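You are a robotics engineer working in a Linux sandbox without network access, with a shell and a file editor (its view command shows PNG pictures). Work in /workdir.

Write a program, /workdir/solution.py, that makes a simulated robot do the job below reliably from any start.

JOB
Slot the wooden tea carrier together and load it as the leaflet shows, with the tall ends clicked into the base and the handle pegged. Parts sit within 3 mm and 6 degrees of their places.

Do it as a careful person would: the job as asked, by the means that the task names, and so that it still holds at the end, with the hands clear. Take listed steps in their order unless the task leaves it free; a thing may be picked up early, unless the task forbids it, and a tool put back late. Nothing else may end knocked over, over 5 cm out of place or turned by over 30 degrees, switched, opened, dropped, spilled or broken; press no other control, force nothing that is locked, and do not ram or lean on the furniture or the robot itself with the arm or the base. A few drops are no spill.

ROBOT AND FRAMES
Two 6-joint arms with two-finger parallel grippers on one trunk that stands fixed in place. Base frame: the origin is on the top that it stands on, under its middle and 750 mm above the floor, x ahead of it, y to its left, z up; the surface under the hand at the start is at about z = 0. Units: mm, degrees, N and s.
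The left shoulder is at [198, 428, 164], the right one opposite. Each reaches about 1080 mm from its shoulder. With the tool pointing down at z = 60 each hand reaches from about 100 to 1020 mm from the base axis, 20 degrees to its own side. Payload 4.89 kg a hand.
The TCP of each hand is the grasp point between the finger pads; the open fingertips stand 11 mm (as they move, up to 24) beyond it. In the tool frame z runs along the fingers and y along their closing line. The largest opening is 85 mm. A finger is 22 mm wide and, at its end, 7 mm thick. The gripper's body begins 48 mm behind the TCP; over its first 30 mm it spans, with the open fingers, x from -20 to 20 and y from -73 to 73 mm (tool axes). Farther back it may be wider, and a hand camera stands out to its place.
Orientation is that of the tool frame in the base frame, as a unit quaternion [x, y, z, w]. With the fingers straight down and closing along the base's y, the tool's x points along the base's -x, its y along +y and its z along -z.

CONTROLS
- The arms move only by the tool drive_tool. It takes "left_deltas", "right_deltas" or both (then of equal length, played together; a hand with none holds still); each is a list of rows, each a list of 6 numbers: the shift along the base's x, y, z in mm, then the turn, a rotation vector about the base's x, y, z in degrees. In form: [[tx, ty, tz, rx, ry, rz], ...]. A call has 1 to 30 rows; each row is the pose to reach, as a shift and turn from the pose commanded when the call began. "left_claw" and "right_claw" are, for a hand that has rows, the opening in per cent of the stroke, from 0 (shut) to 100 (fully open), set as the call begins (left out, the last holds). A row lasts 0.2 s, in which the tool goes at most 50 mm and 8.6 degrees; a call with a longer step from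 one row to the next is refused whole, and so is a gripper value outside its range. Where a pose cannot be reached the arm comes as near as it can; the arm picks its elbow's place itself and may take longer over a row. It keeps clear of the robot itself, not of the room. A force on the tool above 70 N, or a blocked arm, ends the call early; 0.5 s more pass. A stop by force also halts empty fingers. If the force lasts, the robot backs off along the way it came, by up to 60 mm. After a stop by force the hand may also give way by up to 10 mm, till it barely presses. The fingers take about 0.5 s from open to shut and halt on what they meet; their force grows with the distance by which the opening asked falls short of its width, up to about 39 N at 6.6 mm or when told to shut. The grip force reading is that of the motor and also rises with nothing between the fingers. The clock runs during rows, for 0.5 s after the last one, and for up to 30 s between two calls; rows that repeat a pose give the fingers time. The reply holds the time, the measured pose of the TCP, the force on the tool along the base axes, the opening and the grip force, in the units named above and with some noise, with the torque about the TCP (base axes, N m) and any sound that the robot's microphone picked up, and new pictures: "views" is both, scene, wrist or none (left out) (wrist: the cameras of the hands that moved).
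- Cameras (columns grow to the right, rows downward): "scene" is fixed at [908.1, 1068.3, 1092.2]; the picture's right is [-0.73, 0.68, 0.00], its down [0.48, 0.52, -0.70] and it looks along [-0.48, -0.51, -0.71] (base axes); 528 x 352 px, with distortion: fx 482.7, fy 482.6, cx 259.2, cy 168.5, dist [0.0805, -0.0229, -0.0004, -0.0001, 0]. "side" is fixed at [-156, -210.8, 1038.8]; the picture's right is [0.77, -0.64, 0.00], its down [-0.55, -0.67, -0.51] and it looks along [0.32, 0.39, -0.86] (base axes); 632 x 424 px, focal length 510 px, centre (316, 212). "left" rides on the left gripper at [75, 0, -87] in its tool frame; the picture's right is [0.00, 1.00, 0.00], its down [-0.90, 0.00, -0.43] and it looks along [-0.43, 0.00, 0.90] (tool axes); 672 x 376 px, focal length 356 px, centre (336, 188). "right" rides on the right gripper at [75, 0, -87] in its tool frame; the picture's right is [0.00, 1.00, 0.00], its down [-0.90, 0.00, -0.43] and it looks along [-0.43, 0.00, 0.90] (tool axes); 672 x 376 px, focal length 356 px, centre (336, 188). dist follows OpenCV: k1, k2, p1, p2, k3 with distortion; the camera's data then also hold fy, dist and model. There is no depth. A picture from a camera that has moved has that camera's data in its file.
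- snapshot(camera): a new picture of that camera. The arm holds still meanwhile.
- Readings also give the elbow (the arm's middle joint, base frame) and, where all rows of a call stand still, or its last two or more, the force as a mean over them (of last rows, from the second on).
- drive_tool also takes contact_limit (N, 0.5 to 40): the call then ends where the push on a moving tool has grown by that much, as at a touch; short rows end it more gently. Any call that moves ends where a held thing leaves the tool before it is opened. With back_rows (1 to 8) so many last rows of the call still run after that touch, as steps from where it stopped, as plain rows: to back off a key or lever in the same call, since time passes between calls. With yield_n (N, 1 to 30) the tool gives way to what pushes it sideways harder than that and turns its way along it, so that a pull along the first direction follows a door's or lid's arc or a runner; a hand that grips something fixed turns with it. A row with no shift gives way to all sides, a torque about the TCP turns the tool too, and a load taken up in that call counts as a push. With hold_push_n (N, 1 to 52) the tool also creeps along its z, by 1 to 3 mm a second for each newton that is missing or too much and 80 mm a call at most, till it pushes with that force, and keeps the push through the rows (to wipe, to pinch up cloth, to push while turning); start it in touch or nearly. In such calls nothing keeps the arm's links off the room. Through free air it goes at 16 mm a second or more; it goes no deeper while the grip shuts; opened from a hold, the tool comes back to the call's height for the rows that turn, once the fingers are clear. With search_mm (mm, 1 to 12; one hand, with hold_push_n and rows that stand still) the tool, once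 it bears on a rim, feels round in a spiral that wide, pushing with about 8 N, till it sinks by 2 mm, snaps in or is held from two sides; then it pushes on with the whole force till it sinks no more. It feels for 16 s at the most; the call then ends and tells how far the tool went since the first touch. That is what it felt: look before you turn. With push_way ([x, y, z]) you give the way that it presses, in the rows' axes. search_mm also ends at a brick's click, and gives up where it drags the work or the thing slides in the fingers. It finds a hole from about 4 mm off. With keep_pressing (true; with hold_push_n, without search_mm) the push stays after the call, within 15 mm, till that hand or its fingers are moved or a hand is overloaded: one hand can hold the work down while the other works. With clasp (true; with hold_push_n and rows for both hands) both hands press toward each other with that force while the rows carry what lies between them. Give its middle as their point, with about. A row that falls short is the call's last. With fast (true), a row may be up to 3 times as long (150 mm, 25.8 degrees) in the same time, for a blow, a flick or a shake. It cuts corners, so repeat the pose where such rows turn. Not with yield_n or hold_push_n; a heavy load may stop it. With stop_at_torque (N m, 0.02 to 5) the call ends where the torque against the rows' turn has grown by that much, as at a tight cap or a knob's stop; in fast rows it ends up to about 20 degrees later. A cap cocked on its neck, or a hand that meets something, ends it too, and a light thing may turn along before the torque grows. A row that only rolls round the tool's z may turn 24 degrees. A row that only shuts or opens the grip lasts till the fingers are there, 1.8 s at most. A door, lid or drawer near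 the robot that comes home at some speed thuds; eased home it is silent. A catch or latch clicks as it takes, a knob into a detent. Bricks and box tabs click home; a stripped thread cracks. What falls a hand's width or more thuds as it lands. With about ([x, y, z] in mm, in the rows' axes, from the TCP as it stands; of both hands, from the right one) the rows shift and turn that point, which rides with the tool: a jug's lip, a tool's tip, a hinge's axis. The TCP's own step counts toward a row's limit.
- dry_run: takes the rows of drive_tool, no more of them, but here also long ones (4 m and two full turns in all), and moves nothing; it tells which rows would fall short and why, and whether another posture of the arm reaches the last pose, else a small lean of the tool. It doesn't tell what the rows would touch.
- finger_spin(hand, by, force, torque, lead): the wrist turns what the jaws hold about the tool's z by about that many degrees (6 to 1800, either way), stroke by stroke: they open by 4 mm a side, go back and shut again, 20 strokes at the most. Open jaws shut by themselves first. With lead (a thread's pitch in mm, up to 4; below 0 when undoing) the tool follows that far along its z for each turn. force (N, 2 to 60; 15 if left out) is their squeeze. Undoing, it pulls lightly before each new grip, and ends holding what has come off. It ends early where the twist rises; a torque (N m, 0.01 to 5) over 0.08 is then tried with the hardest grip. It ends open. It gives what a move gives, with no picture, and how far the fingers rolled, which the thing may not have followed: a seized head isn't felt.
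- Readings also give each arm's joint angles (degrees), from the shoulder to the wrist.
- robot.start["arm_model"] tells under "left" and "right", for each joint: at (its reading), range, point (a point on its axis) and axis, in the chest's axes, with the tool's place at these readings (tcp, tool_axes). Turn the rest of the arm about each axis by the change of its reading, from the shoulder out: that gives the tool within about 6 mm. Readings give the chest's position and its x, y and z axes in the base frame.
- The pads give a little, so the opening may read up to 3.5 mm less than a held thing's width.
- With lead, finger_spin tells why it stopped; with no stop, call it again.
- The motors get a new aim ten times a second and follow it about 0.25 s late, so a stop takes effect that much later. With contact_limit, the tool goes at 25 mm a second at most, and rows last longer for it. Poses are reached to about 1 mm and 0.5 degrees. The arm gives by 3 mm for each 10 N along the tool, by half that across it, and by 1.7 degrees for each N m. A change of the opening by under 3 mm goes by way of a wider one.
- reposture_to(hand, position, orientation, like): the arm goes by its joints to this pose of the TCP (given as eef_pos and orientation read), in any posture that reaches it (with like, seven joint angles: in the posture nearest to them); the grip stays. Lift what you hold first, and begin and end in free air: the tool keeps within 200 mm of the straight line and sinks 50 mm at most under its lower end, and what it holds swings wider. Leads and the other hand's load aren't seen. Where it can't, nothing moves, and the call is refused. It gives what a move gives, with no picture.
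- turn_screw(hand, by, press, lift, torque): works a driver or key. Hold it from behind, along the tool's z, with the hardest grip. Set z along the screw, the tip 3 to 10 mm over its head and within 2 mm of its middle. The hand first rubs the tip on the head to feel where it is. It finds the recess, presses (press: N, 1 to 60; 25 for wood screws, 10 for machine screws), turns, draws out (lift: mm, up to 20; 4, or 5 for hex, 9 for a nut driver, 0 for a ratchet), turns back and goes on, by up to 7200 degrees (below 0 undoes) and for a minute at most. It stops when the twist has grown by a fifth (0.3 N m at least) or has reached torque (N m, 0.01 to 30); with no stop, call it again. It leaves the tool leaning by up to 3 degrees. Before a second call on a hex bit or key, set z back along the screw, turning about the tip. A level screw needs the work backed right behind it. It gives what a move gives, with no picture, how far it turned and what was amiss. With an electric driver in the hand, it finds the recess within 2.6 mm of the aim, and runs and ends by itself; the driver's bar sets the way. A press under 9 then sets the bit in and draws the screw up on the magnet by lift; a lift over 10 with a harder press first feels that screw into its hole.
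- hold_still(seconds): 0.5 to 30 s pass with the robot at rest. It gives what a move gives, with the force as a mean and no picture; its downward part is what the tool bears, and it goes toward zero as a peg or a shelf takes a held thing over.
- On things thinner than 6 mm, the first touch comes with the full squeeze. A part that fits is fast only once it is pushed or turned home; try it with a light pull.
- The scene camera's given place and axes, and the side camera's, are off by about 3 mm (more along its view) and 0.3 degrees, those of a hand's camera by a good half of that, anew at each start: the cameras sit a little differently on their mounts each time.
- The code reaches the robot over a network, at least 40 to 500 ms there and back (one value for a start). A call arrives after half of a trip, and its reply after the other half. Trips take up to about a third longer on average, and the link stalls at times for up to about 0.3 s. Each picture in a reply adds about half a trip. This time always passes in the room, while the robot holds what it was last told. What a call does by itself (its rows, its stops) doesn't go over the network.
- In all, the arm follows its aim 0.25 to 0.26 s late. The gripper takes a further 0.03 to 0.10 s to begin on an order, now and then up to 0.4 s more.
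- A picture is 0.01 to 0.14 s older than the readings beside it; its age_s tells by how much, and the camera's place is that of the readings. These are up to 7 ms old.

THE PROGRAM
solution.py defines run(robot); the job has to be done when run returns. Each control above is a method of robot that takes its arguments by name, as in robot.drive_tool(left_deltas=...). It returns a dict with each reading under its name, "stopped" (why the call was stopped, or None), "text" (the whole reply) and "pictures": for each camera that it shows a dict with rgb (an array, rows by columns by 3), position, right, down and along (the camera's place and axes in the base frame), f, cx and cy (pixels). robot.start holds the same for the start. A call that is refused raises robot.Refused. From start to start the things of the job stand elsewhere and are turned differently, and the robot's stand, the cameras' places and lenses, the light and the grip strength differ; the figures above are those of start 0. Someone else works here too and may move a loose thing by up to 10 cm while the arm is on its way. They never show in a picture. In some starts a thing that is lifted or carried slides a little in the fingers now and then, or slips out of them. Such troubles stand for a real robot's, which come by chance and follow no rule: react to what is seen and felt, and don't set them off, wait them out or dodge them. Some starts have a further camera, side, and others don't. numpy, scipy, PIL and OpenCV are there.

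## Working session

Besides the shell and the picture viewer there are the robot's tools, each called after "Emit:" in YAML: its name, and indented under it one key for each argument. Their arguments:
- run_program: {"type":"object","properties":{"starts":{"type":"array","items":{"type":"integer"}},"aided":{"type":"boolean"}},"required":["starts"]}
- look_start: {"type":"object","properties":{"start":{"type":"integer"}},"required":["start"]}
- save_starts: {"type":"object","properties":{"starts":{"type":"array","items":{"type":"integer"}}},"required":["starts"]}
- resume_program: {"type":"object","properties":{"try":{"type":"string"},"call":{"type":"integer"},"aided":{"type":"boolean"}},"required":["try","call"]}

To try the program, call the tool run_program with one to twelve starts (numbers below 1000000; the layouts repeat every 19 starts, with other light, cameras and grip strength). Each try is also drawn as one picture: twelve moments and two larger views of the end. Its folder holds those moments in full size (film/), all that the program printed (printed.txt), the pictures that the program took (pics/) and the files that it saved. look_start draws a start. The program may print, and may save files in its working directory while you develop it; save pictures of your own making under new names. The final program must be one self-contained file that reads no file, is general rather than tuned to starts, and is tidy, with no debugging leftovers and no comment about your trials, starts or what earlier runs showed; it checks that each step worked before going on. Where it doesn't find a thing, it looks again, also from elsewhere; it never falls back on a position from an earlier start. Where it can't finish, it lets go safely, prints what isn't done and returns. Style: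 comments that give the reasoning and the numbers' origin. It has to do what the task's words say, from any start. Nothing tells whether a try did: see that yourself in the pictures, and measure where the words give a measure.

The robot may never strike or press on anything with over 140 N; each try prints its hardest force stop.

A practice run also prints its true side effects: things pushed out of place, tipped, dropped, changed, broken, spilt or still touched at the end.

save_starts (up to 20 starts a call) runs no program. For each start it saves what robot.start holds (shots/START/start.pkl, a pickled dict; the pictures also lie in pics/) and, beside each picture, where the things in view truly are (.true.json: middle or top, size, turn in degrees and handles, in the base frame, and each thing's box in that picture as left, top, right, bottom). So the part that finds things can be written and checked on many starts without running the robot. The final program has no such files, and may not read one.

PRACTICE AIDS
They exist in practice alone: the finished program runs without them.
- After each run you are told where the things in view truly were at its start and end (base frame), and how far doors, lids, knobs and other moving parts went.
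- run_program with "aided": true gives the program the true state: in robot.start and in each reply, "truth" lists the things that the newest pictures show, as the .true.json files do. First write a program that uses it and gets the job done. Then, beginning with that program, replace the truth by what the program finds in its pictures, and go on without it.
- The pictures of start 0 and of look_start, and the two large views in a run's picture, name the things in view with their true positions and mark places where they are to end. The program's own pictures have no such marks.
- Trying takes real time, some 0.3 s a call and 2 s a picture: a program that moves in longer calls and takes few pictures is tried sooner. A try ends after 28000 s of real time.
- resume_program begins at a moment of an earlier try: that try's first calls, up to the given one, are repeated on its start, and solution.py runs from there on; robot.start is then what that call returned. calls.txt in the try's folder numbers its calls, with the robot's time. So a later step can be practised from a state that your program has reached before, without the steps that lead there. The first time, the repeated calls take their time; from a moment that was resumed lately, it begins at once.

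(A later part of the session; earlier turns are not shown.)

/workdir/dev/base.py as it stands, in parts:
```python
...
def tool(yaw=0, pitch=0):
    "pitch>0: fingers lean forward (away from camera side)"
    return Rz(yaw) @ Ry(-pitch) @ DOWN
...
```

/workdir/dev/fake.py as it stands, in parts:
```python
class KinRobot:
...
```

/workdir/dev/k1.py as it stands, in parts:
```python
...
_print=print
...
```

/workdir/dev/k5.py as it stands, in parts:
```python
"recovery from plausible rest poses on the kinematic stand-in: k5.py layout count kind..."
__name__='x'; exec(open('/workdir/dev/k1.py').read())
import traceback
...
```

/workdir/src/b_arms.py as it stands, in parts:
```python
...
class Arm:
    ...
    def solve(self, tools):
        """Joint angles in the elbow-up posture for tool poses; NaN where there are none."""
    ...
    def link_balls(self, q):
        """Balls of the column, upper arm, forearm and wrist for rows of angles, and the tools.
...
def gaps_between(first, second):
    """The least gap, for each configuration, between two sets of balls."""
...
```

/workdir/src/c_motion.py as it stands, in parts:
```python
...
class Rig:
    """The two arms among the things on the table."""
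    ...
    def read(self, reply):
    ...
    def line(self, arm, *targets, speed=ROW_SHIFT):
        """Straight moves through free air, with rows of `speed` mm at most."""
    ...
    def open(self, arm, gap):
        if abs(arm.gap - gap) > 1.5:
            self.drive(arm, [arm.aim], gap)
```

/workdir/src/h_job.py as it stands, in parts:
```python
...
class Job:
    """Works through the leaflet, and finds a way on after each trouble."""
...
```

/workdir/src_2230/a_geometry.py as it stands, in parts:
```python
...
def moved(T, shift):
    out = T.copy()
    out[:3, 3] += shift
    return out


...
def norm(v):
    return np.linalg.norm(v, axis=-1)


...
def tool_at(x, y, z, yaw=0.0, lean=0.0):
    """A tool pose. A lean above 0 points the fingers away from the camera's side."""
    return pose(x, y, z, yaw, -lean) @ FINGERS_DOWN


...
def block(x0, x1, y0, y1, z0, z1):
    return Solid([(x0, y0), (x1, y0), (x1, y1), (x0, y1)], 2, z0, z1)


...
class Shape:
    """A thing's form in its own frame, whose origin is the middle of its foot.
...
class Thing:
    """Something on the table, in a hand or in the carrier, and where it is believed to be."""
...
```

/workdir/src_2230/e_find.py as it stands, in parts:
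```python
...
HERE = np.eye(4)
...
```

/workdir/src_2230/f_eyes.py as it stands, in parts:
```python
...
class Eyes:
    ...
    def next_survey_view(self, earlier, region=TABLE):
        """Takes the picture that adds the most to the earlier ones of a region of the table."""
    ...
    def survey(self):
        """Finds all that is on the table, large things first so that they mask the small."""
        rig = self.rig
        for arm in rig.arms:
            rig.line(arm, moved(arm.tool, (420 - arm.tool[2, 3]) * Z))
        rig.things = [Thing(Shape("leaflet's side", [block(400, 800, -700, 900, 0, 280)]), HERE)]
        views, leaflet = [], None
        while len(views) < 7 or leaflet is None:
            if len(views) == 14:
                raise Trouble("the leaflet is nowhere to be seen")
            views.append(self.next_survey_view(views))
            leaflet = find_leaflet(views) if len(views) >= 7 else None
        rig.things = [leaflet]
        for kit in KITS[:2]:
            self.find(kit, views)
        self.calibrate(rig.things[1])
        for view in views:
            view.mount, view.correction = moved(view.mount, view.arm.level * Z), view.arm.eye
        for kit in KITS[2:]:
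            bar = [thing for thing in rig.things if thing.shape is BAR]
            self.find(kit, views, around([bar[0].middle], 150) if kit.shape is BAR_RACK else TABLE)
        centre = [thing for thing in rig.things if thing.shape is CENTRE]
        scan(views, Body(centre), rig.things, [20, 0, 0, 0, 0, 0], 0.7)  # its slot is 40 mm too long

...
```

Emit:
run_program:
  starts: [77,78,79,80,81,82,83,84,85,86,87,88]
  aided: true

```text
start 77: the program ran to its end; ended at 1355 s after 821 calls; force stops 0; side effects: none; picture: runs/034_start77/film.png
truly, at the start (base frame, mm): grooved base middle [304.0, -84.0, 9.0], turned -89.0 degrees; cross board middle [304.0, 176.0, 31.0], turned -96.0 degrees; cross board middle [300.0, 136.0, 31.0], turned -96.0 degrees; centre board middle [376.0, -382.0, 26.0], turned -93.0 degrees; side rail middle [416.0, -384.0, 26.0], turned -93.0 degrees; side rail middle [456.0, -386.0, 26.0], turned -93.0 degrees; handle bar middle [405.0, 323.0, 31.0], turned 2.0 degrees; locking peg middle [97.0, 280.0, 25.0], turned 148.0 degrees; locking peg middle [483.0, 101.0, 25.0], turned 111.0 degrees; flowered tea cup middle [226.0, -330.0, 34.0], turned -170.0 degrees; flowered tea cup middle [123.0, -259.0, 34.0], turned 112.0 degrees; flowered tea cup middle [455.0, -109.0, 34.0], turned 154.0 degrees; flowered tea cup middle [550.0, -402.0, 34.0], turned 60.0 degrees; steel creamer middle [135.0, -84.0, 37.0], turned -62.0 degrees; blue sugar pot middle [183.0, -529.0, 29.0], turned -85.0 degrees; blue pot lid middle [19.0, 125.0, 14.0], turned -91.0 degrees
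truly, at the end (base frame, mm): grooved base middle [304.0, -85.0, 9.0], turned -91.0 degrees; cross board middle [305.0, -47.0, 34.0], turned -91.0 degrees; cross board middle [304.0, -123.0, 34.0], turned -91.0 degrees; centre board middle [305.0, -84.0, 39.0], turned -91.0 degrees; side rail middle [230.0, -83.0, 39.0], turned 89.0 degrees; side rail middle [378.0, -86.0, 39.0], turned -91.0 degrees; handle bar middle [305.0, -86.0, 122.0], turned -91.0 degrees; locking peg middle [303.0, -215.0, 130.0], turned 82.0 degrees; locking peg middle [308.0, 44.0, 130.0], turned 128.0 degrees; flowered tea cup middle [266.0, -159.0, 52.0], turned -62.0 degrees; flowered tea cup middle [269.0, -8.0, 52.0], turned 152.0 degrees; flowered tea cup middle [340.0, -161.0, 52.0], turned -113.0 degrees; flowered tea cup middle [343.0, -9.0, 52.0], turned 166.0 degrees; steel creamer middle [268.0, -84.0, 55.0], turned -94.0 degrees; blue sugar pot middle [343.0, -86.0, 47.0], turned -24.0 degrees; blue pot lid middle [342.0, -85.0, 83.0], turned -122.0 degrees
#821 The carrier is assembled and loaded.

start 78: the program ran to its end; ended at 1500 s after 852 calls; force stops 0; side effects: carrier cup was dropped, not set down; carrier cup was dropped, not set down; carrier side was dropped, not set down; carrier end was dropped, not set down; picture: runs/034_start78/film.png
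truly, at the start (base frame, mm): grooved base middle [323.0, 100.0, 9.0], turned -25.0 degrees; cross board middle [355.0, 372.0, 31.0], turned -89.0 degrees; cross board middle [356.0, 332.0, 31.0], turned -89.0 degrees; centre board middle [373.0, -220.0, 26.0], turned -88.0 degrees; side rail middle [413.0, -218.0, 26.0], turned -88.0 degrees; side rail middle [452.0, -217.0, 26.0], turned -88.0 degrees; handle bar middle [330.0, 555.0, 31.0], turned 10.0 degrees; locking peg middle [163.0, 320.0, 25.0], turned 167.0 degrees; locking peg middle [496.0, 349.0, 25.0], turned -51.0 degrees; flowered tea cup middle [96.0, -75.0, 34.0], turned -42.0 degrees; flowered tea cup middle [102.0, 130.0, 34.0], turned -59.0 degrees; flowered tea cup middle [224.0, -170.0, 34.0], turned -85.0 degrees; flowered tea cup middle [582.0, -254.0, 34.0], turned 132.0 degrees; steel creamer middle [-21.0, -222.0, 37.0], turned -143.0 degrees; blue sugar pot middle [201.0, -333.0, 29.0], turned 59.0 degrees; blue pot lid middle [14.0, 253.0, 14.0], turned 159.0 degrees
truly, at the end (base frame, mm): grooved base middle [322.0, 96.0, 9.0], turned -25.0 degrees; cross board middle [357.0, 81.0, 34.0], turned -25.0 degrees; cross board middle [288.0, 112.0, 34.0], turned -25.0 degrees; centre board middle [322.0, 97.0, 39.0], turned -24.0 degrees; side rail middle [291.0, 30.0, 39.0], turned 155.0 degrees; side rail middle [354.0, 164.0, 39.0], turned -25.0 degrees; handle bar middle [323.0, 96.0, 122.0], turned 155.0 degrees; locking peg middle [440.0, 41.0, 130.0], turned 49.0 degrees; locking peg middle [205.0, 151.0, 130.0], turned -160.0 degrees; flowered tea cup middle [271.0, 162.0, 52.0], turned 5.0 degrees; flowered tea cup middle [238.0, 95.0, 52.0], turned -82.0 degrees; flowered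 tea cup middle [406.0, 97.0, 52.0], turned -52.0 degrees; flowered tea cup middle [375.0, 30.0, 52.0], turned -175.0 degrees; steel creamer middle [305.0, 63.0, 55.0], turned -25.0 degrees; blue sugar pot middle [338.0, 130.0, 47.0], turned 108.0 degrees; blue pot lid middle [337.0, 130.0, 83.0], turned 29.0 degrees
#852 The carrier is assembled and loaded.

start 79: the program ran to its end; ended at 1313 s after 741 calls; force stops 0; side effects: none; picture: runs/034_start79/film.png
truly, at the start (base frame, mm): grooved base middle [314.0, 90.0, 9.0], turned -88.0 degrees; cross board middle [358.0, 371.0, 31.0], turned -79.0 degrees; cross board middle [365.0, 332.0, 31.0], turned -79.0 degrees; centre board middle [397.0, -207.0, 26.0], turned -86.0 degrees; side rail middle [437.0, -204.0, 26.0], turned -86.0 degrees; side rail middle [477.0, -201.0, 26.0], turned -86.0 degrees; handle bar middle [429.0, 524.0, 31.0], turned -1.0 degrees; locking peg middle [85.0, 258.0, 25.0], turned 144.0 degrees; locking peg middle [251.0, 613.0, 25.0], turned 105.0 degrees; flowered tea cup middle [223.0, -93.0, 34.0], turned -89.0 degrees; flowered tea cup middle [151.0, 20.0, 34.0], turned -177.0 degrees; flowered tea cup middle [306.0, -295.0, 34.0], turned -7.0 degrees; flowered tea cup middle [89.0, -113.0, 34.0], turned -20.0 degrees; steel creamer middle [275.0, -176.0, 37.0], turned -162.0 degrees; blue sugar pot middle [206.0, -280.0, 29.0], turned 157.0 degrees; blue pot lid middle [126.0, 195.0, 14.0], turned 56.0 degrees
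truly, at the end (base frame, mm): grooved base middle [314.0, 90.0, 9.0], turned -88.0 degrees; cross board middle [312.0, 128.0, 34.0], turned -88.0 degrees; cross board middle [315.0, 52.0, 34.0], turned -88.0 degrees; centre board middle [313.0, 90.0, 39.0], turned 92.0 degrees; side rail middle [240.0, 87.0, 39.0], turned -88.0 degrees; side rail middle [387.0, 93.0, 39.0], turned -88.0 degrees; handle bar middle [313.0, 90.0, 122.0], turned -87.0 degrees; locking peg middle [319.0, -40.0, 130.0], turned 72.0 degrees; locking peg middle [308.0, 221.0, 130.0], turned 27.0 degrees; flowered tea cup middle [354.0, 15.0, 52.0], turned -56.0 degrees; flowered tea cup middle [274.0, 165.0, 52.0], turned -117.0 degrees; flowered tea cup middle [348.0, 168.0, 52.0], turned -52.0 degrees; flowered tea cup middle [281.0, 13.0, 52.0], turned 28.0 degrees; steel creamer middle [277.0, 89.0, 55.0], turned -87.0 degrees; blue sugar pot middle [350.0, 92.0, 47.0], turned -172.0 degrees; blue pot lid middle [350.0, 92.0, 83.0], turned 45.0 degrees
#741 The carrier is assembled and loaded.

start 80: the program ran to its end; ended at 2463 s after 1322 calls; force stops 0; side effects: none; picture: runs/034_start80/film.png
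truly, at the start (base frame, mm): grooved base middle [326.0, 105.0, 9.0], turned -77.0 degrees; cross board middle [337.0, 386.0, 31.0], turned -91.0 degrees; cross board middle [336.0, 346.0, 31.0], turned -91.0 degrees; centre board middle [380.0, -205.0, 26.0], turned -90.0 degrees; side rail middle [420.0, -205.0, 26.0], turned -90.0 degrees; side rail middle [460.0, -205.0, 26.0], turned -90.0 degrees; handle bar middle [299.0, 561.0, 31.0], turned -8.0 degrees; locking peg middle [526.0, 339.0, 25.0], turned -69.0 degrees; locking peg middle [130.0, 168.0, 25.0], turned -147.0 degrees; flowered tea cup middle [177.0, -163.0, 34.0], turned 167.0 degrees; flowered tea cup middle [89.0, 80.0, 34.0], turned 112.0 degrees; flowered tea cup middle [272.0, -168.0, 34.0], turned 19.0 degrees; steel creamer middle [177.0, -312.0, 37.0], turned -79.0 degrees; blue sugar pot middle [566.0, -257.0, 29.0], turned 58.0 degrees; blue pot lid middle [15.0, 267.0, 14.0], turned -133.0 degrees; tall end board middle [337.0, 426.0, 72.0], turned -91.0 degrees
truly, at the end (base frame, mm): grooved base middle [309.0, 100.0, 9.0], turned -80.0 degrees; cross board middle [316.0, 63.0, 34.0], turned 100.0 degrees; cross board middle [302.0, 137.0, 34.0], turned 100.0 degrees; centre board middle [309.0, 100.0, 39.0], turned -79.0 degrees; side rail middle [236.0, 87.0, 39.0], turned -80.0 degrees; side rail middle [382.0, 113.0, 39.0], turned -80.0 degrees; handle bar middle [310.0, 100.0, 122.0], turned -80.0 degrees; locking peg middle [333.0, -28.0, 130.0], turned 127.0 degrees; locking peg middle [286.0, 227.0, 130.0], turned -125.0 degrees; flowered tea cup middle [286.0, 19.0, 52.0], turned 174.0 degrees; flowered tea cup middle [331.0, 182.0, 52.0], turned 95.0 degrees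; flowered tea cup middle [258.0, 167.0, 52.0], turned 51.0 degrees; flowered tea cup middle [359.0, 31.0, 52.0], turned 89.0 degrees; steel creamer middle [273.0, 92.0, 55.0], turned -80.0 degrees; blue sugar pot middle [346.0, 106.0, 47.0], turned 97.0 degrees; blue pot lid middle [347.0, 106.0, 83.0], turned -70.0 degrees
#1322 The carrier is assembled and loaded.

start 81: the program ran to its end; ended at 1795 s after 919 calls; force stops 0; side effects: none; picture: runs/034_start81/film.png
truly, at the start (base frame, mm): grooved base middle [341.0, -7.0, 9.0], turned 83.0 degrees; cross board middle [368.0, 271.0, 31.0], turned -101.0 degrees; cross board middle [360.0, 232.0, 31.0], turned -101.0 degrees; centre board middle [347.0, -313.0, 26.0], turned -86.0 degrees; side rail middle [387.0, -310.0, 26.0], turned -86.0 degrees; side rail middle [427.0, -307.0, 26.0], turned -86.0 degrees; handle bar middle [350.0, 450.0, 31.0], turned 10.0 degrees; locking peg middle [221.0, 275.0, 25.0], turned -125.0 degrees; locking peg middle [134.0, 231.0, 25.0], turned 142.0 degrees; flowered tea cup middle [108.0, -188.0, 34.0], turned 53.0 degrees; flowered tea cup middle [227.0, -320.0, 34.0], turned 66.0 degrees; flowered tea cup middle [107.0, -99.0, 34.0], turned 82.0 degrees; flowered tea cup middle [242.0, -430.0, 34.0], turned -131.0 degrees; steel creamer middle [586.0, -328.0, 37.0], turned 82.0 degrees; blue sugar pot middle [112.0, -301.0, 29.0], turned 178.0 degrees; blue pot lid middle [111.0, 83.0, 14.0], turned -76.0 degrees
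truly, at the end (base frame, mm): grooved base middle [341.0, -9.0, 9.0], turned 83.0 degrees; cross board middle [346.0, 28.0, 34.0], turned -97.0 degrees; cross board middle [336.0, -47.0, 34.0], turned -97.0 degrees; centre board middle [341.0, -10.0, 39.0], turned -97.0 degrees; side rail middle [414.0, -20.0, 39.0], turned -97.0 degrees; side rail middle [474.0, -318.0, 4.0], turned -85.0 degrees; handle bar middle [341.0, -9.0, 122.0], turned 83.0 degrees; locking peg middle [323.0, -138.0, 130.0], turned 179.0 degrees; locking peg middle [357.0, 119.0, 130.0], turned 90.0 degrees; flowered tea cup middle [368.0, -91.0, 52.0], turned -15.0 degrees; flowered tea cup middle [295.0, -81.0, 52.0], turned 85.0 degrees; flowered tea cup middle [388.0, 60.0, 52.0], turned 13.0 degrees; flowered tea cup middle [315.0, 69.0, 52.0], turned -18.0 degrees; steel creamer middle [470.0, -40.0, 34.0], turned -77.0 degrees; blue sugar pot middle [376.0, -14.0, 47.0], turned -95.0 degrees; blue pot lid middle [376.0, -15.0, 83.0], turned -99.0 degrees
#307 ABANDON no hand can bring the side rail to its place
#853 ABANDON no hand can bring the creamer to its place
#919 The carrier is assembled and loaded.

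start 82: the program ran to its end; ended at 2311 s after 1152 calls; force stops 0; side effects: none; picture: runs/034_start82/film.png
truly, at the start (base frame, mm): grooved base middle [377.0, -11.0, 9.0], turned 88.0 degrees; cross board middle [371.0, 278.0, 31.0], turned -82.0 degrees; cross board middle [376.0, 239.0, 31.0], turned -82.0 degrees; centre board middle [338.0, -327.0, 26.0], turned -90.0 degrees; side rail middle [378.0, -327.0, 26.0], turned -90.0 degrees; side rail middle [418.0, -327.0, 26.0], turned -90.0 degrees; handle bar middle [325.0, 420.0, 31.0], turned 0.0 degrees; locking peg middle [168.0, 48.0, 25.0], turned -142.0 degrees; locking peg middle [410.0, 492.0, 25.0], turned 170.0 degrees; flowered tea cup middle [9.0, -257.0, 34.0], turned -106.0 degrees; flowered tea cup middle [68.0, -140.0, 34.0], turned -42.0 degrees; flowered tea cup middle [203.0, -69.0, 34.0], turned -94.0 degrees; flowered tea cup middle [236.0, -261.0, 34.0], turned -142.0 degrees; steel creamer middle [126.0, -278.0, 37.0], turned 73.0 degrees; blue sugar pot middle [228.0, -536.0, 29.0], turned 155.0 degrees; blue pot lid middle [108.0, 267.0, 14.0], turned -45.0 degrees
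truly, at the end (base frame, mm): grooved base middle [376.0, -10.0, 9.0], turned 88.0 degrees; cross board middle [377.0, 28.0, 34.0], turned -92.0 degrees; cross board middle [374.0, -48.0, 34.0], turned -92.0 degrees; centre board middle [375.0, -9.0, 39.0], turned 88.0 degrees; side rail middle [450.0, -12.0, 39.0], turned -92.0 degrees; side rail middle [302.0, -7.0, 39.0], turned -92.0 degrees; handle bar middle [376.0, -10.0, 122.0], turned -92.0 degrees; locking peg middle [381.0, 120.0, 130.0], turned -137.0 degrees; locking peg middle [371.0, -140.0, 130.0], turned 105.0 degrees; flowered tea cup middle [341.0, 67.0, 52.0], turned 42.0 degrees; flowered tea cup middle [409.0, -87.0, 52.0], turned 13.0 degrees; flowered tea cup middle [415.0, 66.0, 52.0], turned -58.0 degrees; flowered tea cup middle [335.0, -84.0, 52.0], turned -120.0 degrees; steel creamer middle [-409.0, -393.0, -724.0], turned 79.0 degrees; blue sugar pot middle [412.0, -11.0, 47.0], turned -175.0 degrees; blue pot lid middle [412.0, -10.0, 83.0], turned -114.0 degrees
#1054 ABANDON the creamer is not where it was
#1152 The carrier is assembled and loaded.

start 83: the program ran to its end; ended at 2327 s after 1020 calls; force stops 0; side effects: none; picture: runs/034_start83/film.png
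truly, at the start (base frame, mm): grooved base middle [295.0, 186.0, 9.0], turned -91.0 degrees; cross board middle [322.0, 469.0, 31.0], turned -99.0 degrees; cross board middle [315.0, 430.0, 31.0], turned -99.0 degrees; centre board middle [392.0, -115.0, 26.0], turned -90.0 degrees; side rail middle [432.0, -115.0, 26.0], turned -90.0 degrees; side rail middle [472.0, -115.0, 26.0], turned -90.0 degrees; handle bar middle [317.0, 616.0, 31.0], turned 0.0 degrees; locking peg middle [256.0, 724.0, 25.0], turned -50.0 degrees; locking peg middle [434.0, 662.0, 25.0], turned -23.0 degrees; flowered tea cup middle [115.0, 134.0, 34.0], turned -180.0 degrees; flowered tea cup middle [460.0, 95.0, 34.0], turned -8.0 degrees; flowered tea cup middle [450.0, 208.0, 34.0], turned -117.0 degrees; flowered tea cup middle [258.0, -10.0, 34.0], turned -118.0 degrees; steel creamer middle [116.0, -202.0, 37.0], turned 141.0 degrees; blue sugar pot middle [311.0, -228.0, 29.0], turned -29.0 degrees; blue pot lid middle [144.0, 256.0, 14.0], turned 98.0 degrees
truly, at the end (base frame, mm): grooved base middle [295.0, 186.0, 9.0], turned -91.0 degrees; cross board middle [295.0, 148.0, 34.0], turned 89.0 degrees; cross board middle [295.0, 224.0, 34.0], turned 90.0 degrees; centre board middle [295.0, 186.0, 39.0], turned -91.0 degrees; side rail middle [221.0, 186.0, 39.0], turned -91.0 degrees; side rail middle [369.0, 185.0, 39.0], turned -91.0 degrees; handle bar middle [295.0, 187.0, 122.0], turned -91.0 degrees; locking peg middle [296.0, 316.0, 130.0], turned -155.0 degrees; locking peg middle [294.0, 56.0, 130.0], turned -39.0 degrees; flowered tea cup middle [258.0, 109.0, 52.0], turned 174.0 degrees; flowered tea cup middle [332.0, 261.0, 52.0], turned -24.0 degrees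; flowered tea cup middle [258.0, 263.0, 52.0], turned 89.0 degrees; flowered tea cup middle [331.0, 110.0, 52.0], turned -171.0 degrees; steel creamer middle [257.0, 186.0, 55.0], turned -90.0 degrees; blue sugar pot middle [333.0, 186.0, 47.0], turned 3.0 degrees; blue pot lid middle [333.0, 186.0, 83.0], turned 157.0 degrees
#1020 The carrier is assembled and loaded.

start 84: the program ran to its end; ended at 22 s after 10 calls; force stops 0; side effects: none; picture: runs/034_start84/film.png
truly, at the start (base frame, mm): grooved base middle [179.0, 215.0, 9.0], turned 178.0 degrees; cross board middle [345.0, 475.0, 31.0], turned -90.0 degrees; cross board middle [345.0, 435.0, 31.0], turned -90.0 degrees; centre board middle [378.0, -152.0, 26.0], turned -89.0 degrees; side rail middle [418.0, -151.0, 26.0], turned -89.0 degrees; side rail middle [458.0, -150.0, 26.0], turned -89.0 degrees; handle bar middle [392.0, 656.0, 31.0], turned -1.0 degrees; locking peg middle [218.0, 370.0, 25.0], turned -175.0 degrees; locking peg middle [495.0, 562.0, 7.0], turned 3.0 degrees; flowered tea cup middle [370.0, 92.0, 34.0], turned -152.0 degrees; flowered tea cup middle [296.0, -143.0, 34.0], turned -90.0 degrees; flowered tea cup middle [165.0, -67.0, 34.0], turned -44.0 degrees; flowered tea cup middle [563.0, -85.0, 34.0], turned 73.0 degrees; steel creamer middle [114.0, 35.0, 37.0], turned -170.0 degrees; blue sugar pot middle [202.0, -236.0, 29.0], turned 46.0 degrees; blue pot lid middle [378.0, 311.0, 14.0], turned -53.0 degrees
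truly, at the end (base frame, mm): grooved base middle [179.0, 215.0, 9.0], turned 178.0 degrees; cross board middle [345.0, 475.0, 31.0], turned -90.0 degrees; cross board middle [345.0, 435.0, 31.0], turned -90.0 degrees; centre board middle [378.0, -152.0, 26.0], turned -89.0 degrees; side rail middle [418.0, -151.0, 26.0], turned -89.0 degrees; side rail middle [458.0, -150.0, 26.0], turned -89.0 degrees; handle bar middle [392.0, 656.0, 31.0], turned -1.0 degrees; locking peg middle [218.0, 370.0, 25.0], turned -175.0 degrees; locking peg middle [495.0, 562.0, 7.0], turned 3.0 degrees; flowered tea cup middle [370.0, 92.0, 34.0], turned -152.0 degrees; flowered tea cup middle [296.0, -143.0, 34.0], turned -90.0 degrees; flowered tea cup middle [165.0, -67.0, 34.0], turned -44.0 degrees; flowered tea cup middle [563.0, -85.0, 34.0], turned 73.0 degrees; steel creamer middle [114.0, 35.0, 37.0], turned -170.0 degrees; blue sugar pot middle [202.0, -236.0, 29.0], turned 46.0 degrees; blue pot lid middle [378.0, 311.0, 14.0], turned -53.0 degrees
#10 Giving up: no hand can get a further view of the table.
#10 Not done: tall end not in its place, tall end not in its place, cross board not in its place, cross board not

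start 85: the program ran to its end; ended at 2036 s after 1089 calls; force stops 0; side effects: carrier end was dropped, not set down; carrier jug was dropped, not set down; carrier cup was dropped, not set down; carrier end was dropped, not set down; picture: runs/034_start85/film.png
truly, at the start (base frame, mm): grooved base middle [293.0, 81.0, 9.0], turned -6.0 degrees; cross board middle [381.0, 387.0, 31.0], turned -91.0 degrees; cross board middle [380.0, 347.0, 31.0], turned -91.0 degrees; centre board middle [372.0, -206.0, 26.0], turned -95.0 degrees; side rail middle [412.0, -209.0, 26.0], turned -95.0 degrees; side rail middle [451.0, -213.0, 26.0], turned -95.0 degrees; handle bar middle [340.0, 527.0, 31.0], turned -1.0 degrees; locking peg middle [166.0, 220.0, 25.0], turned -71.0 degrees; locking peg middle [473.0, 575.0, 25.0], turned 99.0 degrees; flowered tea cup middle [194.0, -100.0, 34.0], turned 99.0 degrees; flowered tea cup middle [137.0, -236.0, 34.0], turned 69.0 degrees; flowered tea cup middle [291.0, -123.0, 34.0], turned -4.0 degrees; flowered tea cup middle [638.0, -206.0, 34.0], turned -180.0 degrees; steel creamer middle [232.0, -230.0, 37.0], turned 176.0 degrees; blue sugar pot middle [225.0, -318.0, 29.0], turned -85.0 degrees; blue pot lid middle [79.0, 228.0, 14.0], turned -24.0 degrees
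truly, at the end (base frame, mm): grooved base middle [290.0, 82.0, 9.0], turned -7.0 degrees; cross board middle [328.0, 77.0, 34.0], turned 172.0 degrees; cross board middle [252.0, 86.0, 34.0], turned 172.0 degrees; centre board middle [289.0, 81.0, 39.0], turned -7.0 degrees; side rail middle [280.0, 8.0, 39.0], turned -7.0 degrees; side rail middle [299.0, 154.0, 39.0], turned -7.0 degrees; handle bar middle [290.0, 82.0, 122.0], turned 173.0 degrees; locking peg middle [161.0, 98.0, 130.0], turned -168.0 degrees; locking peg middle [419.0, 64.0, 130.0], turned -15.0 degrees; flowered tea cup middle [210.0, 56.0, 52.0], turned 102.0 degrees; flowered tea cup middle [220.0, 129.0, 52.0], turned 152.0 degrees; flowered tea cup middle [370.0, 108.0, 52.0], turned 18.0 degrees; flowered tea cup middle [360.0, 35.0, 52.0], turned -128.0 degrees; steel creamer middle [312.0, -224.0, 25.0], turned -76.0 degrees; blue sugar pot middle [294.0, 117.0, 47.0], turned -81.0 degrees; blue pot lid middle [295.0, 118.0, 83.0], turned -17.0 degrees
#997 ABANDON no hand can get a further view of the table
#1089 The carrier is assembled and loaded.

start 86: the simulator could not run this start; take another

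start 87: the program ran to its end; ended at 1539 s after 946 calls; force stops 0; side effects: none; picture: runs/034_start87/film.png
truly, at the start (base frame, mm): grooved base middle [175.0, 143.0, 9.0], turned 98.0 degrees; cross board middle [313.0, 410.0, 31.0], turned -93.0 degrees; cross board middle [311.0, 370.0, 31.0], turned -93.0 degrees; centre board middle [342.0, -157.0, 26.0], turned -96.0 degrees; side rail middle [382.0, -161.0, 26.0], turned -96.0 degrees; side rail middle [421.0, -166.0, 26.0], turned -96.0 degrees; handle bar middle [328.0, 566.0, 31.0], turned 1.0 degrees; locking peg middle [103.0, 524.0, 25.0], turned 63.0 degrees; locking peg middle [270.0, 620.0, 25.0], turned -176.0 degrees; flowered tea cup middle [-10.0, -110.0, 34.0], turned -111.0 degrees; flowered tea cup middle [241.0, -64.0, 34.0], turned -86.0 degrees; flowered tea cup middle [365.0, 69.0, 34.0], turned 47.0 degrees; flowered tea cup middle [152.0, -154.0, 34.0], turned -100.0 degrees; steel creamer middle [117.0, -276.0, 37.0], turned 156.0 degrees; blue sugar pot middle [204.0, -293.0, 29.0], turned -104.0 degrees; blue pot lid middle [-67.0, 222.0, 14.0], turned 83.0 degrees
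truly, at the end (base frame, mm): grooved base middle [182.0, 130.0, 9.0], turned 59.0 degrees; cross board middle [202.0, 163.0, 34.0], turned -121.0 degrees; cross board middle [163.0, 98.0, 34.0], turned -121.0 degrees; centre board middle [182.0, 130.0, 39.0], turned -121.0 degrees; side rail middle [119.0, 168.0, 39.0], turned -121.0 degrees; side rail middle [245.0, 92.0, 39.0], turned -121.0 degrees; handle bar middle [183.0, 129.0, 122.0], turned 59.0 degrees; locking peg middle [116.0, 18.0, 130.0], turned -101.0 degrees; locking peg middle [250.0, 240.0, 130.0], turned 177.0 degrees; flowered tea cup middle [189.0, 214.0, 52.0], turned 162.0 degrees; flowered tea cup middle [254.0, 175.0, 52.0], turned -45.0 degrees; flowered tea cup middle [112.0, 84.0, 52.0], turned 30.0 degrees; flowered tea cup middle [174.0, 45.0, 52.0], turned -69.0 degrees; steel creamer middle [151.0, 149.0, 55.0], turned -122.0 degrees; blue sugar pot middle [213.0, 111.0, 47.0], turned -105.0 degrees; blue pot lid middle [213.0, 110.0, 83.0], turned 140.0 degrees
#946 The carrier is assembled and loaded.

start 88: the program ran to its end; ended at 1715 s after 971 calls; force stops 0; side effects: none; picture: runs/034_start88/film.png
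truly, at the start (base frame, mm): grooved base middle [350.0, 216.0, 9.0], turned 96.0 degrees; cross board middle [345.0, 475.0, 31.0], turned -90.0 degrees; cross board middle [345.0, 435.0, 31.0], turned -90.0 degrees; centre board middle [379.0, -133.0, 26.0], turned -91.0 degrees; side rail middle [419.0, -134.0, 26.0], turned -91.0 degrees; side rail middle [459.0, -135.0, 26.0], turned -91.0 degrees; handle bar middle [279.0, 637.0, 31.0], turned -4.0 degrees; locking peg middle [181.0, 333.0, 25.0], turned -102.0 degrees; locking peg middle [468.0, 549.0, 25.0], turned -80.0 degrees; flowered tea cup middle [109.0, 284.0, 34.0], turned -128.0 degrees; flowered tea cup middle [125.0, -98.0, 34.0], turned -12.0 degrees; flowered tea cup middle [189.0, 179.0, 34.0], turned -177.0 degrees; flowered tea cup middle [165.0, 66.0, 34.0], turned -132.0 degrees; steel creamer middle [78.0, -194.0, 37.0], turned 29.0 degrees; blue sugar pot middle [278.0, -104.0, 29.0], turned 85.0 degrees; blue pot lid middle [61.0, 160.0, 14.0], turned -44.0 degrees
truly, at the end (base frame, mm): grooved base middle [344.0, 213.0, 9.0], turned 95.0 degrees; cross board middle [347.0, 175.0, 34.0], turned 95.0 degrees; cross board middle [340.0, 251.0, 34.0], turned -85.0 degrees; centre board middle [344.0, 213.0, 39.0], turned -84.0 degrees; side rail middle [270.0, 206.0, 39.0], turned -84.0 degrees; side rail middle [417.0, 220.0, 39.0], turned -84.0 degrees; handle bar middle [345.0, 213.0, 122.0], turned -85.0 degrees; locking peg middle [332.0, 342.0, 130.0], turned -112.0 degrees; locking peg middle [357.0, 83.0, 130.0], turned -134.0 degrees; flowered tea cup middle [299.0, 284.0, 52.0], turned 160.0 degrees; flowered tea cup middle [387.0, 140.0, 52.0], turned -48.0 degrees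; flowered tea cup middle [373.0, 293.0, 52.0], turned 127.0 degrees; flowered tea cup middle [315.0, 134.0, 52.0], turned -90.0 degrees; steel creamer middle [305.0, 211.0, 55.0], turned -88.0 degrees; blue sugar pot middle [382.0, 217.0, 47.0], turned 29.0 degrees; blue pot lid middle [381.0, 217.0, 83.0], turned 21.0 degrees
#971 The carrier is assembled and loaded.
```

```bash
cd /workdir && cat kf/a.txt | cut -c1-200; for s in 77 78 79 80 81 82 83 85 87 88; do echo "== $s"; grep -h -E "^DROP|STILL|>> Trouble|ABANDON|HANDOVER|dropped into|drawn" runs/034_start$s/log.txt | sed -e 's/>> Trouble: //; s/ slipped out of the.*/ slip/; s/HANDOVER.*/HO/' | grep -v " slip$" | cut -c1-70 | tr '\n' ';' | cut -c1-1300; echo; done
```

```text
3_han0 [477. 194.   8.] tilt 14 leaf,end  FAIL 40s <<no hand can bring the handle bar to its >> <<no hand can bring the handle bar to its >>
3_peg0 [201.  74.   6.] tilt 90 base OK 5s peg:r47
3_peg2 [260. 237.   6.] tilt 83 base FAIL 213s <<no hand can bring the peg to its place>> <<no hand can bring the peg to its place>>
3_tal2 [343. 236.  21.] tilt 90 base,end ,cros OK 3s tal:r>? <<the tall end is not held so that the lef>> HANDOVER
== 77
DROP tall end [ 306.3 -196.2  116.6];STILL HELD;DROP peg [ 98.4 280.8  45.6];DROP cup [ 454.5 -108.2  189.3];DROP cup [ 326.7 -163.   212.4];

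== 78
DROP tall end [333.8 292.9 232.4];DROP side rail [337.8 -26.2 189.1];HO;DROP peg [421.2 252.1 199.8];DROP cup [114.5 133.  255.7];DROP cup [265.6 149.6 203.5];>> The cup has dropped into its place.;

== 79
DROP cross board [357.3 370.8 192.6];DROP cross board [364.7 336.  152. ];DROP side rail [238.7  85.7 182.9];>> The side rail has dropped into its place.;DROP peg [457.4 216.1 212.9];DROP cup [277.3  90.5 200. ];the cup is not where it was.;

== 80
DROP tall end [334.8 306.2 121.3];DROP centre board [ 386.2 -199.7  184.1];DROP side rail [392.7 120.6 133.9];>> The side rail has dropped into its place.;the handle bar does not go into its place.;DROP peg [332.  -27.5 188.8];the peg is nowhere to be seen.;the peg is not where it was.;the peg is nowhere to be seen.;DROP cup [ 269.5 -165.6  206. ];the fingers met something on their way to the lid.;

== 81
DROP tall end [356.4 105.2 139.3];HO;DROP side rail [ 425.3 -310.6  172.3];no hand can bring the side rail to its place.;no hand can bring the side rail to its place.;no hand can bring the side rail to its place.;no hand can bring the side rail to its place.;no hand can bring the side rail to its place.;no hand can bring the side rail to its place.;no hand can bring the side rail to its place.;>> ABANDON no hand can bring the side rail to its place;DROP peg [341.  -24.1 214.2];the peg is not where it was.;DROP sugar pot [ 176.6 -261.2  258.9];DROP creamer [348.7 -27.9 202. ];the creamer is not where it was.;the fingers shut to 0 mm on the creamer, not to 53.;no hand can bring the creamer to its place.;no hand can bring the creamer to its place.;no hand can bring the creamer to its place.;no hand can bring the creamer to its place.;>> ABANDON no hand can bring the creamer to its place;

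== 82
DROP tall end [404.7  -5.3 249.6];DROP centre board [ 387.4 -216.4  203.3];the fingers met something on their way to the centre board.;HO;DROP handle bar [374.7 276.  281.2];HO;DROP peg [167.4  49.2  54.7];the cup is not where it was.;DROP cup [412.4 -87.7 205.6];DROP creamer [ 271.2 -136.   210.5];the creamer is not where it was.;the fingers shut to 0 mm on the creamer, not to 53.;the creamer is not where it was.;the creamer is not where it was.;the creamer is not where it was.;the creamer is not where it was.;>> ABANDON the creamer is not where it was;DROP lid [114.7 262.7 275.4];

== 83
DROP tall end [296.8 299.4 139.1];HO;DROP tall end [334.  475.4 233.6];HO;DROP side rail [365.5 179.7 158.8];DROP cup [453.7 245.5  88.9];the fingers met something on their way to the cup.;DROP cup [171.7  20.6 196.9];the cup is not where it was.;

== 85
DROP tall end [413.8 144.8 245.4];DROP tall end [383.7 427.9 198. ];DROP centre board [ 371.3 -204.4   71.9];DROP handle bar [592.  591.2 275. ];DROP cup [536.2 -79.3 331.8];DROP creamer [ 241.1 -213.1  206.7];the right hand fell short of [ 234. -193.   68.].;the creamer is not where it was.;the fingers shut to 46 mm on the creamer, not to 53.;the fingers shut to 53 mm on the creamer, not to 43.;no hand can get a further view of the table.;no hand can get a further view of the table.;>> ABANDON no hand can get a further view of the table;

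== 87
>> The carrier is drawn to where the arms have room.;DROP cross board [310.6 370.7  71.1];DROP side rail [ 412.4 -134.9  179.4];DROP peg [255.7 249.2 192. ];the peg's top is felt +4 mm off its height.;>> The peg has dropped into its place.;the left hand fell short of [-69. 222.  36.].;

== 88
DROP cup [300.5 131.4 199.6];DROP sugar pot [384.5 216.5 192.1];DROP lid [ 58.8 161.1  42.6];
```

```bash
cd /workdir && cut -c1-200 runs/034_start84/log.txt | head -30; cat dev/lg.sh
```

```text
   #1 t2 l 6  [135.9 782.8 420.5] F [-0.6 -0.4  0.5] gap 85.0 left joints allow a turn about the tool's z of: [70.0, -270.0]
   #2 t3 r 5  [384.1  60.3 418.7] F [-0.3 -0.4  0.5] gap 85.1 right joints allow a turn about the tool's z of: [130.0, -210.0]
   #3 t6 r 9  [128.4 101.1 437.9] F [ 0.2 -0.2 -0.2] gap 85.1 right joints allow a turn about the tool's z of: [100.0, -240.0]
   #4 snap right
   #5 t11 l 17  [ -74.1 1067.9  457.4] F [ 0.8 -0.4  0.2] gap 85.0 left joints allow a turn about the tool's z of: [130.0, -210.0]
   #6 t15 l 17  [591.9 830.3 440.7] F [ 0.1 -1.1 -0.5] gap 85.0 left joints allow a turn about the tool's z of: [140.0, -200.0]
   #7 t19 l 16  [696.2 182.4 424.2] F [ 0.7 -0.6 -0.4] gap 85.0 left joints allow a turn about the tool's z of: [150.0, -190.0]
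   #8 t20 l 16  [679.2 202.5 437.5] F [-0.8 -1.   0.6] gap 85.0 left hand out of reach, approached as far as the arm can: row 3 (row 3: the arm would meet the other arm; short by 4.0 mm and 1.0 degree
   #9 t21 r 16  [128.7 101.5 438. ] F [ 0.2 -0.4  0.5] gap 85.1 right hand out of reach, approached as far as the arm can: row 1 (row 1: the arm would meet the other arm; short by 10.0 mm and 1.0 degr
   #10 t22 l 15  [677.9 203.9 438.1] F [0.2 0.1 1. ] gap 85.0 left hand out of reach, approached as far as the arm can: row 1 (row 1: the arm would meet the other arm; short by 8.0 mm and 0.0 degrees)
>> Giving up: no hand can get a further view of the table.
Traceback (most recent call last):
  File "solution.py", line 3049, in run
    job.work()
    ~~~~~~~~^^
  File "solution.py", line 3108, in <lambda>
    f = getattr(cls, name); setattr(cls, name, lambda *a, **k: g(f, *a, **k))
                                                               ~^^^^^^^^^^^^
  File "solution.py", line 3224, in _
    s.eyes.survey(); Eyes.survey = lambda s: None
    ~~~~~~~~~~~~~^^
  File "solution.py", line 3108, in <lambda>
    f = getattr(cls, name); setattr(cls, name, lambda *a, **k: g(f, *a, **k))
                                                               ~^^^^^^^^^^^^
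  File "solution.py", line 3181, in _
    f(s)
    ~^^^
  File "solution.py", line 1829, in survey
    views.append(self.next_survey_view(views))
                 ~~~~~~~~~~~~~~~~~~~~~^^^^^^^
#!/bin/bash
# lg.sh run from to : log lines between two call numbers
awk -v a=$2 -v b=$3 '/^   #[0-9]+ /{n=substr($1,2)+0} n>=a && n<=b' /workdir/runs/$1/log.txt | sed 's/np.float64//g; s/\(left\|right\) joints allow[^]]*]//g; s/stopped in row \([0-9]*\).*tool got/STOP\1/; s/contact_limit/cl/; s/  */ /g' | cut -c1-${4:-170}
```

```bash
cd /workdir && ls runs/034_start84 runs/034_start84/film | head -30 | tr '\n' ' '; tail -5 runs/034_start84/calls.txt | cut -c1-600; grep -h "^   #8 \|^   #9 \|^   #10 " runs/034_start84/log.txt | cut -c130-600
```

```text
runs/034_start84: calls.txt film film.png log.txt pics printed.txt solution.py truth_4.pkl  runs/034_start84/film: 00_0s.png 01_0s.png 02_6s.png 03_6s.png 04_6s.png 05_15s.png 06_15s.png 07_20s.png 08_20s.png 09_20s.png 10_22s.png 11_22s.png 6 15.0 s drive_tool
7 19.0 s drive_tool
8 20.2 s drive_tool
9 21.1 s drive_tool
10 21.9 s drive_tool
row 3: the arm would meet the other arm; short by 4.0 mm and 1.0 degrees) left joints allow a turn about the tool's z of: [150.0, -200.0]
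(row 1: the arm would meet the other arm; short by 10.0 mm and 1.0 degrees) right joints allow a turn about the tool's z of: [0.0, -120.0]
w 1: the arm would meet the other arm; short by 8.0 mm and 0.0 degrees) left joints allow a turn about the tool's z of: [0.0, -200.0]
```

View /workdir/runs/034_start84/film.png

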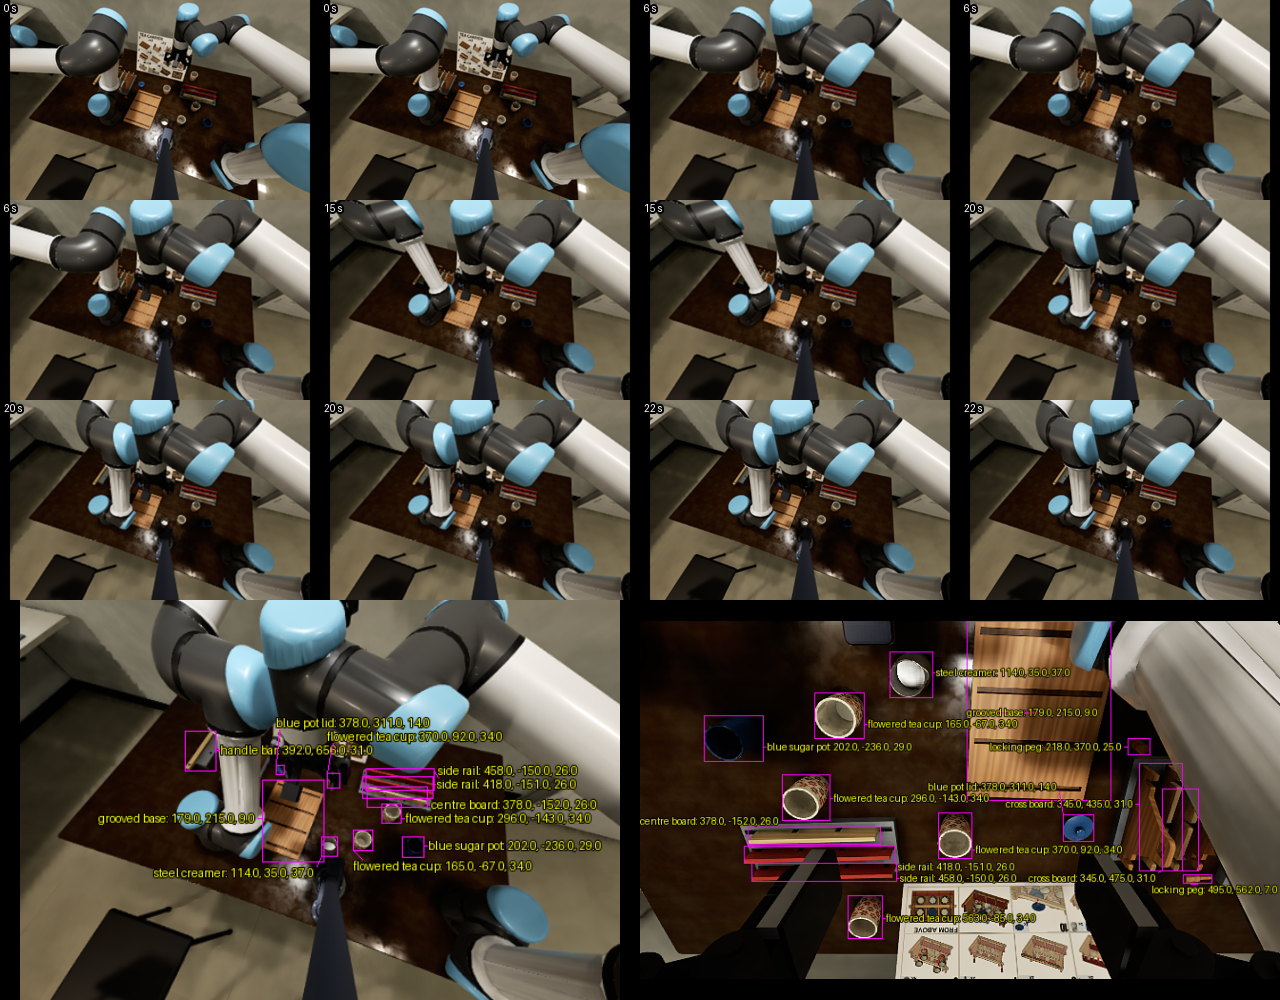

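Emit:
save_starts:
  starts: [84]

```text
shots/84: start.pkl, pics/000_scene.true.json, pics/000_right.true.json, pics/000_left.true.json, pics/000_side.true.json
```

```bash
cd /workdir && cat > dev/k8.py <<'E'
__name__='x'; exec(open('/workdir/dev/k1.py').read())
rb=KinRobot(84); out=[]; job=Job(rb); rig=job.rig; L,R=rig.arms
for arm in rig.arms: rig.line(arm, moved(arm.tool, (420 - arm.tool[2, 3]) * Z))
rig.things = [Thing(Shape("leaflet's side", [block(400, 800, -700, 900, 0, 280)]), HERE)]
views=[job.eyes.next_survey_view([])]; _print(R.tool[:3,3],R.q)
P=[]
_d=Rig.drive
def drive(s,arm,poses,*a,**k): P.append(poses); return _d(s,arm,poses,*a,**k)
Rig.drive=drive
job.eyes.next_survey_view(views)
for p in P: _print(len(p),p[-1][:3,3])
names=['column','upper','fore','wrist']
for T in [P[2][-2],P[2][-1],*P[3][:8]]:
    q=L.solve(T); A=L.link_balls(q)[0]; B=R.link_balls(R.q)[0]
    g={(a,b):gaps_between(x,y)[0] for a,x in zip(names,A) for b,y in zip(names,B)}
    k=min(g,key=g.get); x,y=A[names.index(k[0])][0],B[names.index(k[1])][0]
    d=norm(x[:,None,:3]-y[None,:,:3])-x[:,None,3]-y[None,:,3]; i,j=np.unravel_index(d.argmin(),d.shape)
    _print(T[:3,3].round(),q[0].round(),k,round(g[k],1),i,len(x),j,len(y),x[i].round(),y[j].round())
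_print(L.offsets)
E
python3 dev/k8.py; grep -h "would meet" runs/03[0-4]*/log.txt | sed 's/.*\(row [0-9]*: the arm would meet[^;]*\);.*/\1/; s/row [0-9]*: //' | sort | uniq -c
```

```text
[128.48 100.3  437.44] [68.82  3.3  73.54 77.74 92.33 68.8 ]
21 [630.41 571.57 394.02]
21 [327.4  450.25 413.63]
      8 the arm would meet the other arm
      6 the arm would meet the robot's bodyTraceback (most recent call last):
  File "/workdir/dev/k8.py", line 13, in <module>
    for T in [P[2][-2],P[2][-1],*P[3][:8]]:
              ~^^^
IndexError: list index out of range
```

```bash
cd /workdir && python3 - <<'E'
s=open('dev/k8.py').read()
i=s.index('P=[]'); j=s.index('names=')
s=s[:i]+'''
rng=np.random.default_rng(0); W=[]
for turn in range(400):
    heading,o=np.radians(rng.uniform(-180,180)),rng.uniform(250,700); spot=L.hub+o*np.array([np.cos(heading),np.sin(heading),0])
    T=tool_at(*spot[:2],rng.uniform(250,600),rng.uniform(-180,180))
    if norm(T[:3,3]-(696,182,424))<40: _print(turn,T[:3,3],L.solve(T)); W.append(T)
'''+s[j:].replace('[P[2][-2],P[2][-1],*P[3][:8]]','[moved(T,p-T[:3,3]) for T in W for p in ((696.2,182.4,424.2),(679.2,202.5,437.5))]')
open('dev/k8.py','w').write(s)
E
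python3 dev/k8.py; grep -h -B1 "would meet the other" runs/03[0-4]*/log.txt | cut -c1-60 | head -30;  grep -l "would meet the other" runs/0*/log.txt
```

```text
[128.48 100.3  437.44] [68.82  3.3  73.54 77.74 92.33 68.8 ]
18 [692.44 171.33 424.96] [[ 10.09  27.27  44.12  71.39  90.   -16.83]]
[696. 182. 424.] [  9.  27.  44.  72.  90. -18.] ('upper', 'wrist') 67.0 24 29 15 16 [227. 239. 542.  74.] [121. 100. 599.  43.]
[679. 202. 438.] [  8.  24.  47.  71.  90. -19.] ('upper', 'wrist') 60.5 24 29 15 16 [210. 247. 553.  74.] [121. 100. 599.  43.]
[138.     7.   134.04]
   #6 t18 l 20  [-22.1 714.8 542.2] F [-0.7 -0.7 -0.2] gap 8
   #7 t22 l 20  [431.2 512.6 563. ] F [-1.2  0.7  0.7] gap 8
--
 confirm base True [ 1.2 -0.1  0.1] 0.74
   #282 t480 r 25  [369.4  36.5 504.6] F [-0.4 -0.8  0.3] ga
--
   #5 t13 l 21  [629.2 572.8 395.2] F [-1.1 -0.1  0.1] gap 8
   #6 t16 l 21  [643.9 250.1 334.3] F [-0.7 -0.5  0.6] gap 8
--
   #5 t13 l 21  [630.6 571.  394.3] F [ 0.4 -0.2 -0.7] gap 8
   #6 t15 l 21  [641.1 243.5 332.6] F [ 1.4  0.7 -0.5] gap 8
--
   #7 t19 l 16  [696.2 182.4 424.2] F [ 0.7 -0.6 -0.4] gap 8
   #8 t20 l 16  [679.2 202.5 437.5] F [-0.8 -1.   0.6] gap 8
   #9 t21 r 16  [128.7 101.5 438. ] F [ 0.2 -0.4  0.5] gap 8
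   #10 t22 l 15  [677.9 203.9 438.1] F [0.2 0.1 1. ] gap 85.
--
   #5 t13 l 21  [631.3 568.4 394. ] F [ 0.8 -0.3  0.3] gap 8
   #6 t15 l 21  [643.4 253.4 335.8] F [-0.3  0.2 -0.5] gap 8
runs/027_start19/log.txt
runs/027_start31/log.txt
runs/028_start38/log.txt
runs/028_start49/log.txt
runs/032_start57/log.txt
runs/033_start67/log.txt
runs/033_start69/log.txt
runs/033_start72/log.txt
runs/034_start84/log.txt
runs/034_start87/log.txt
```

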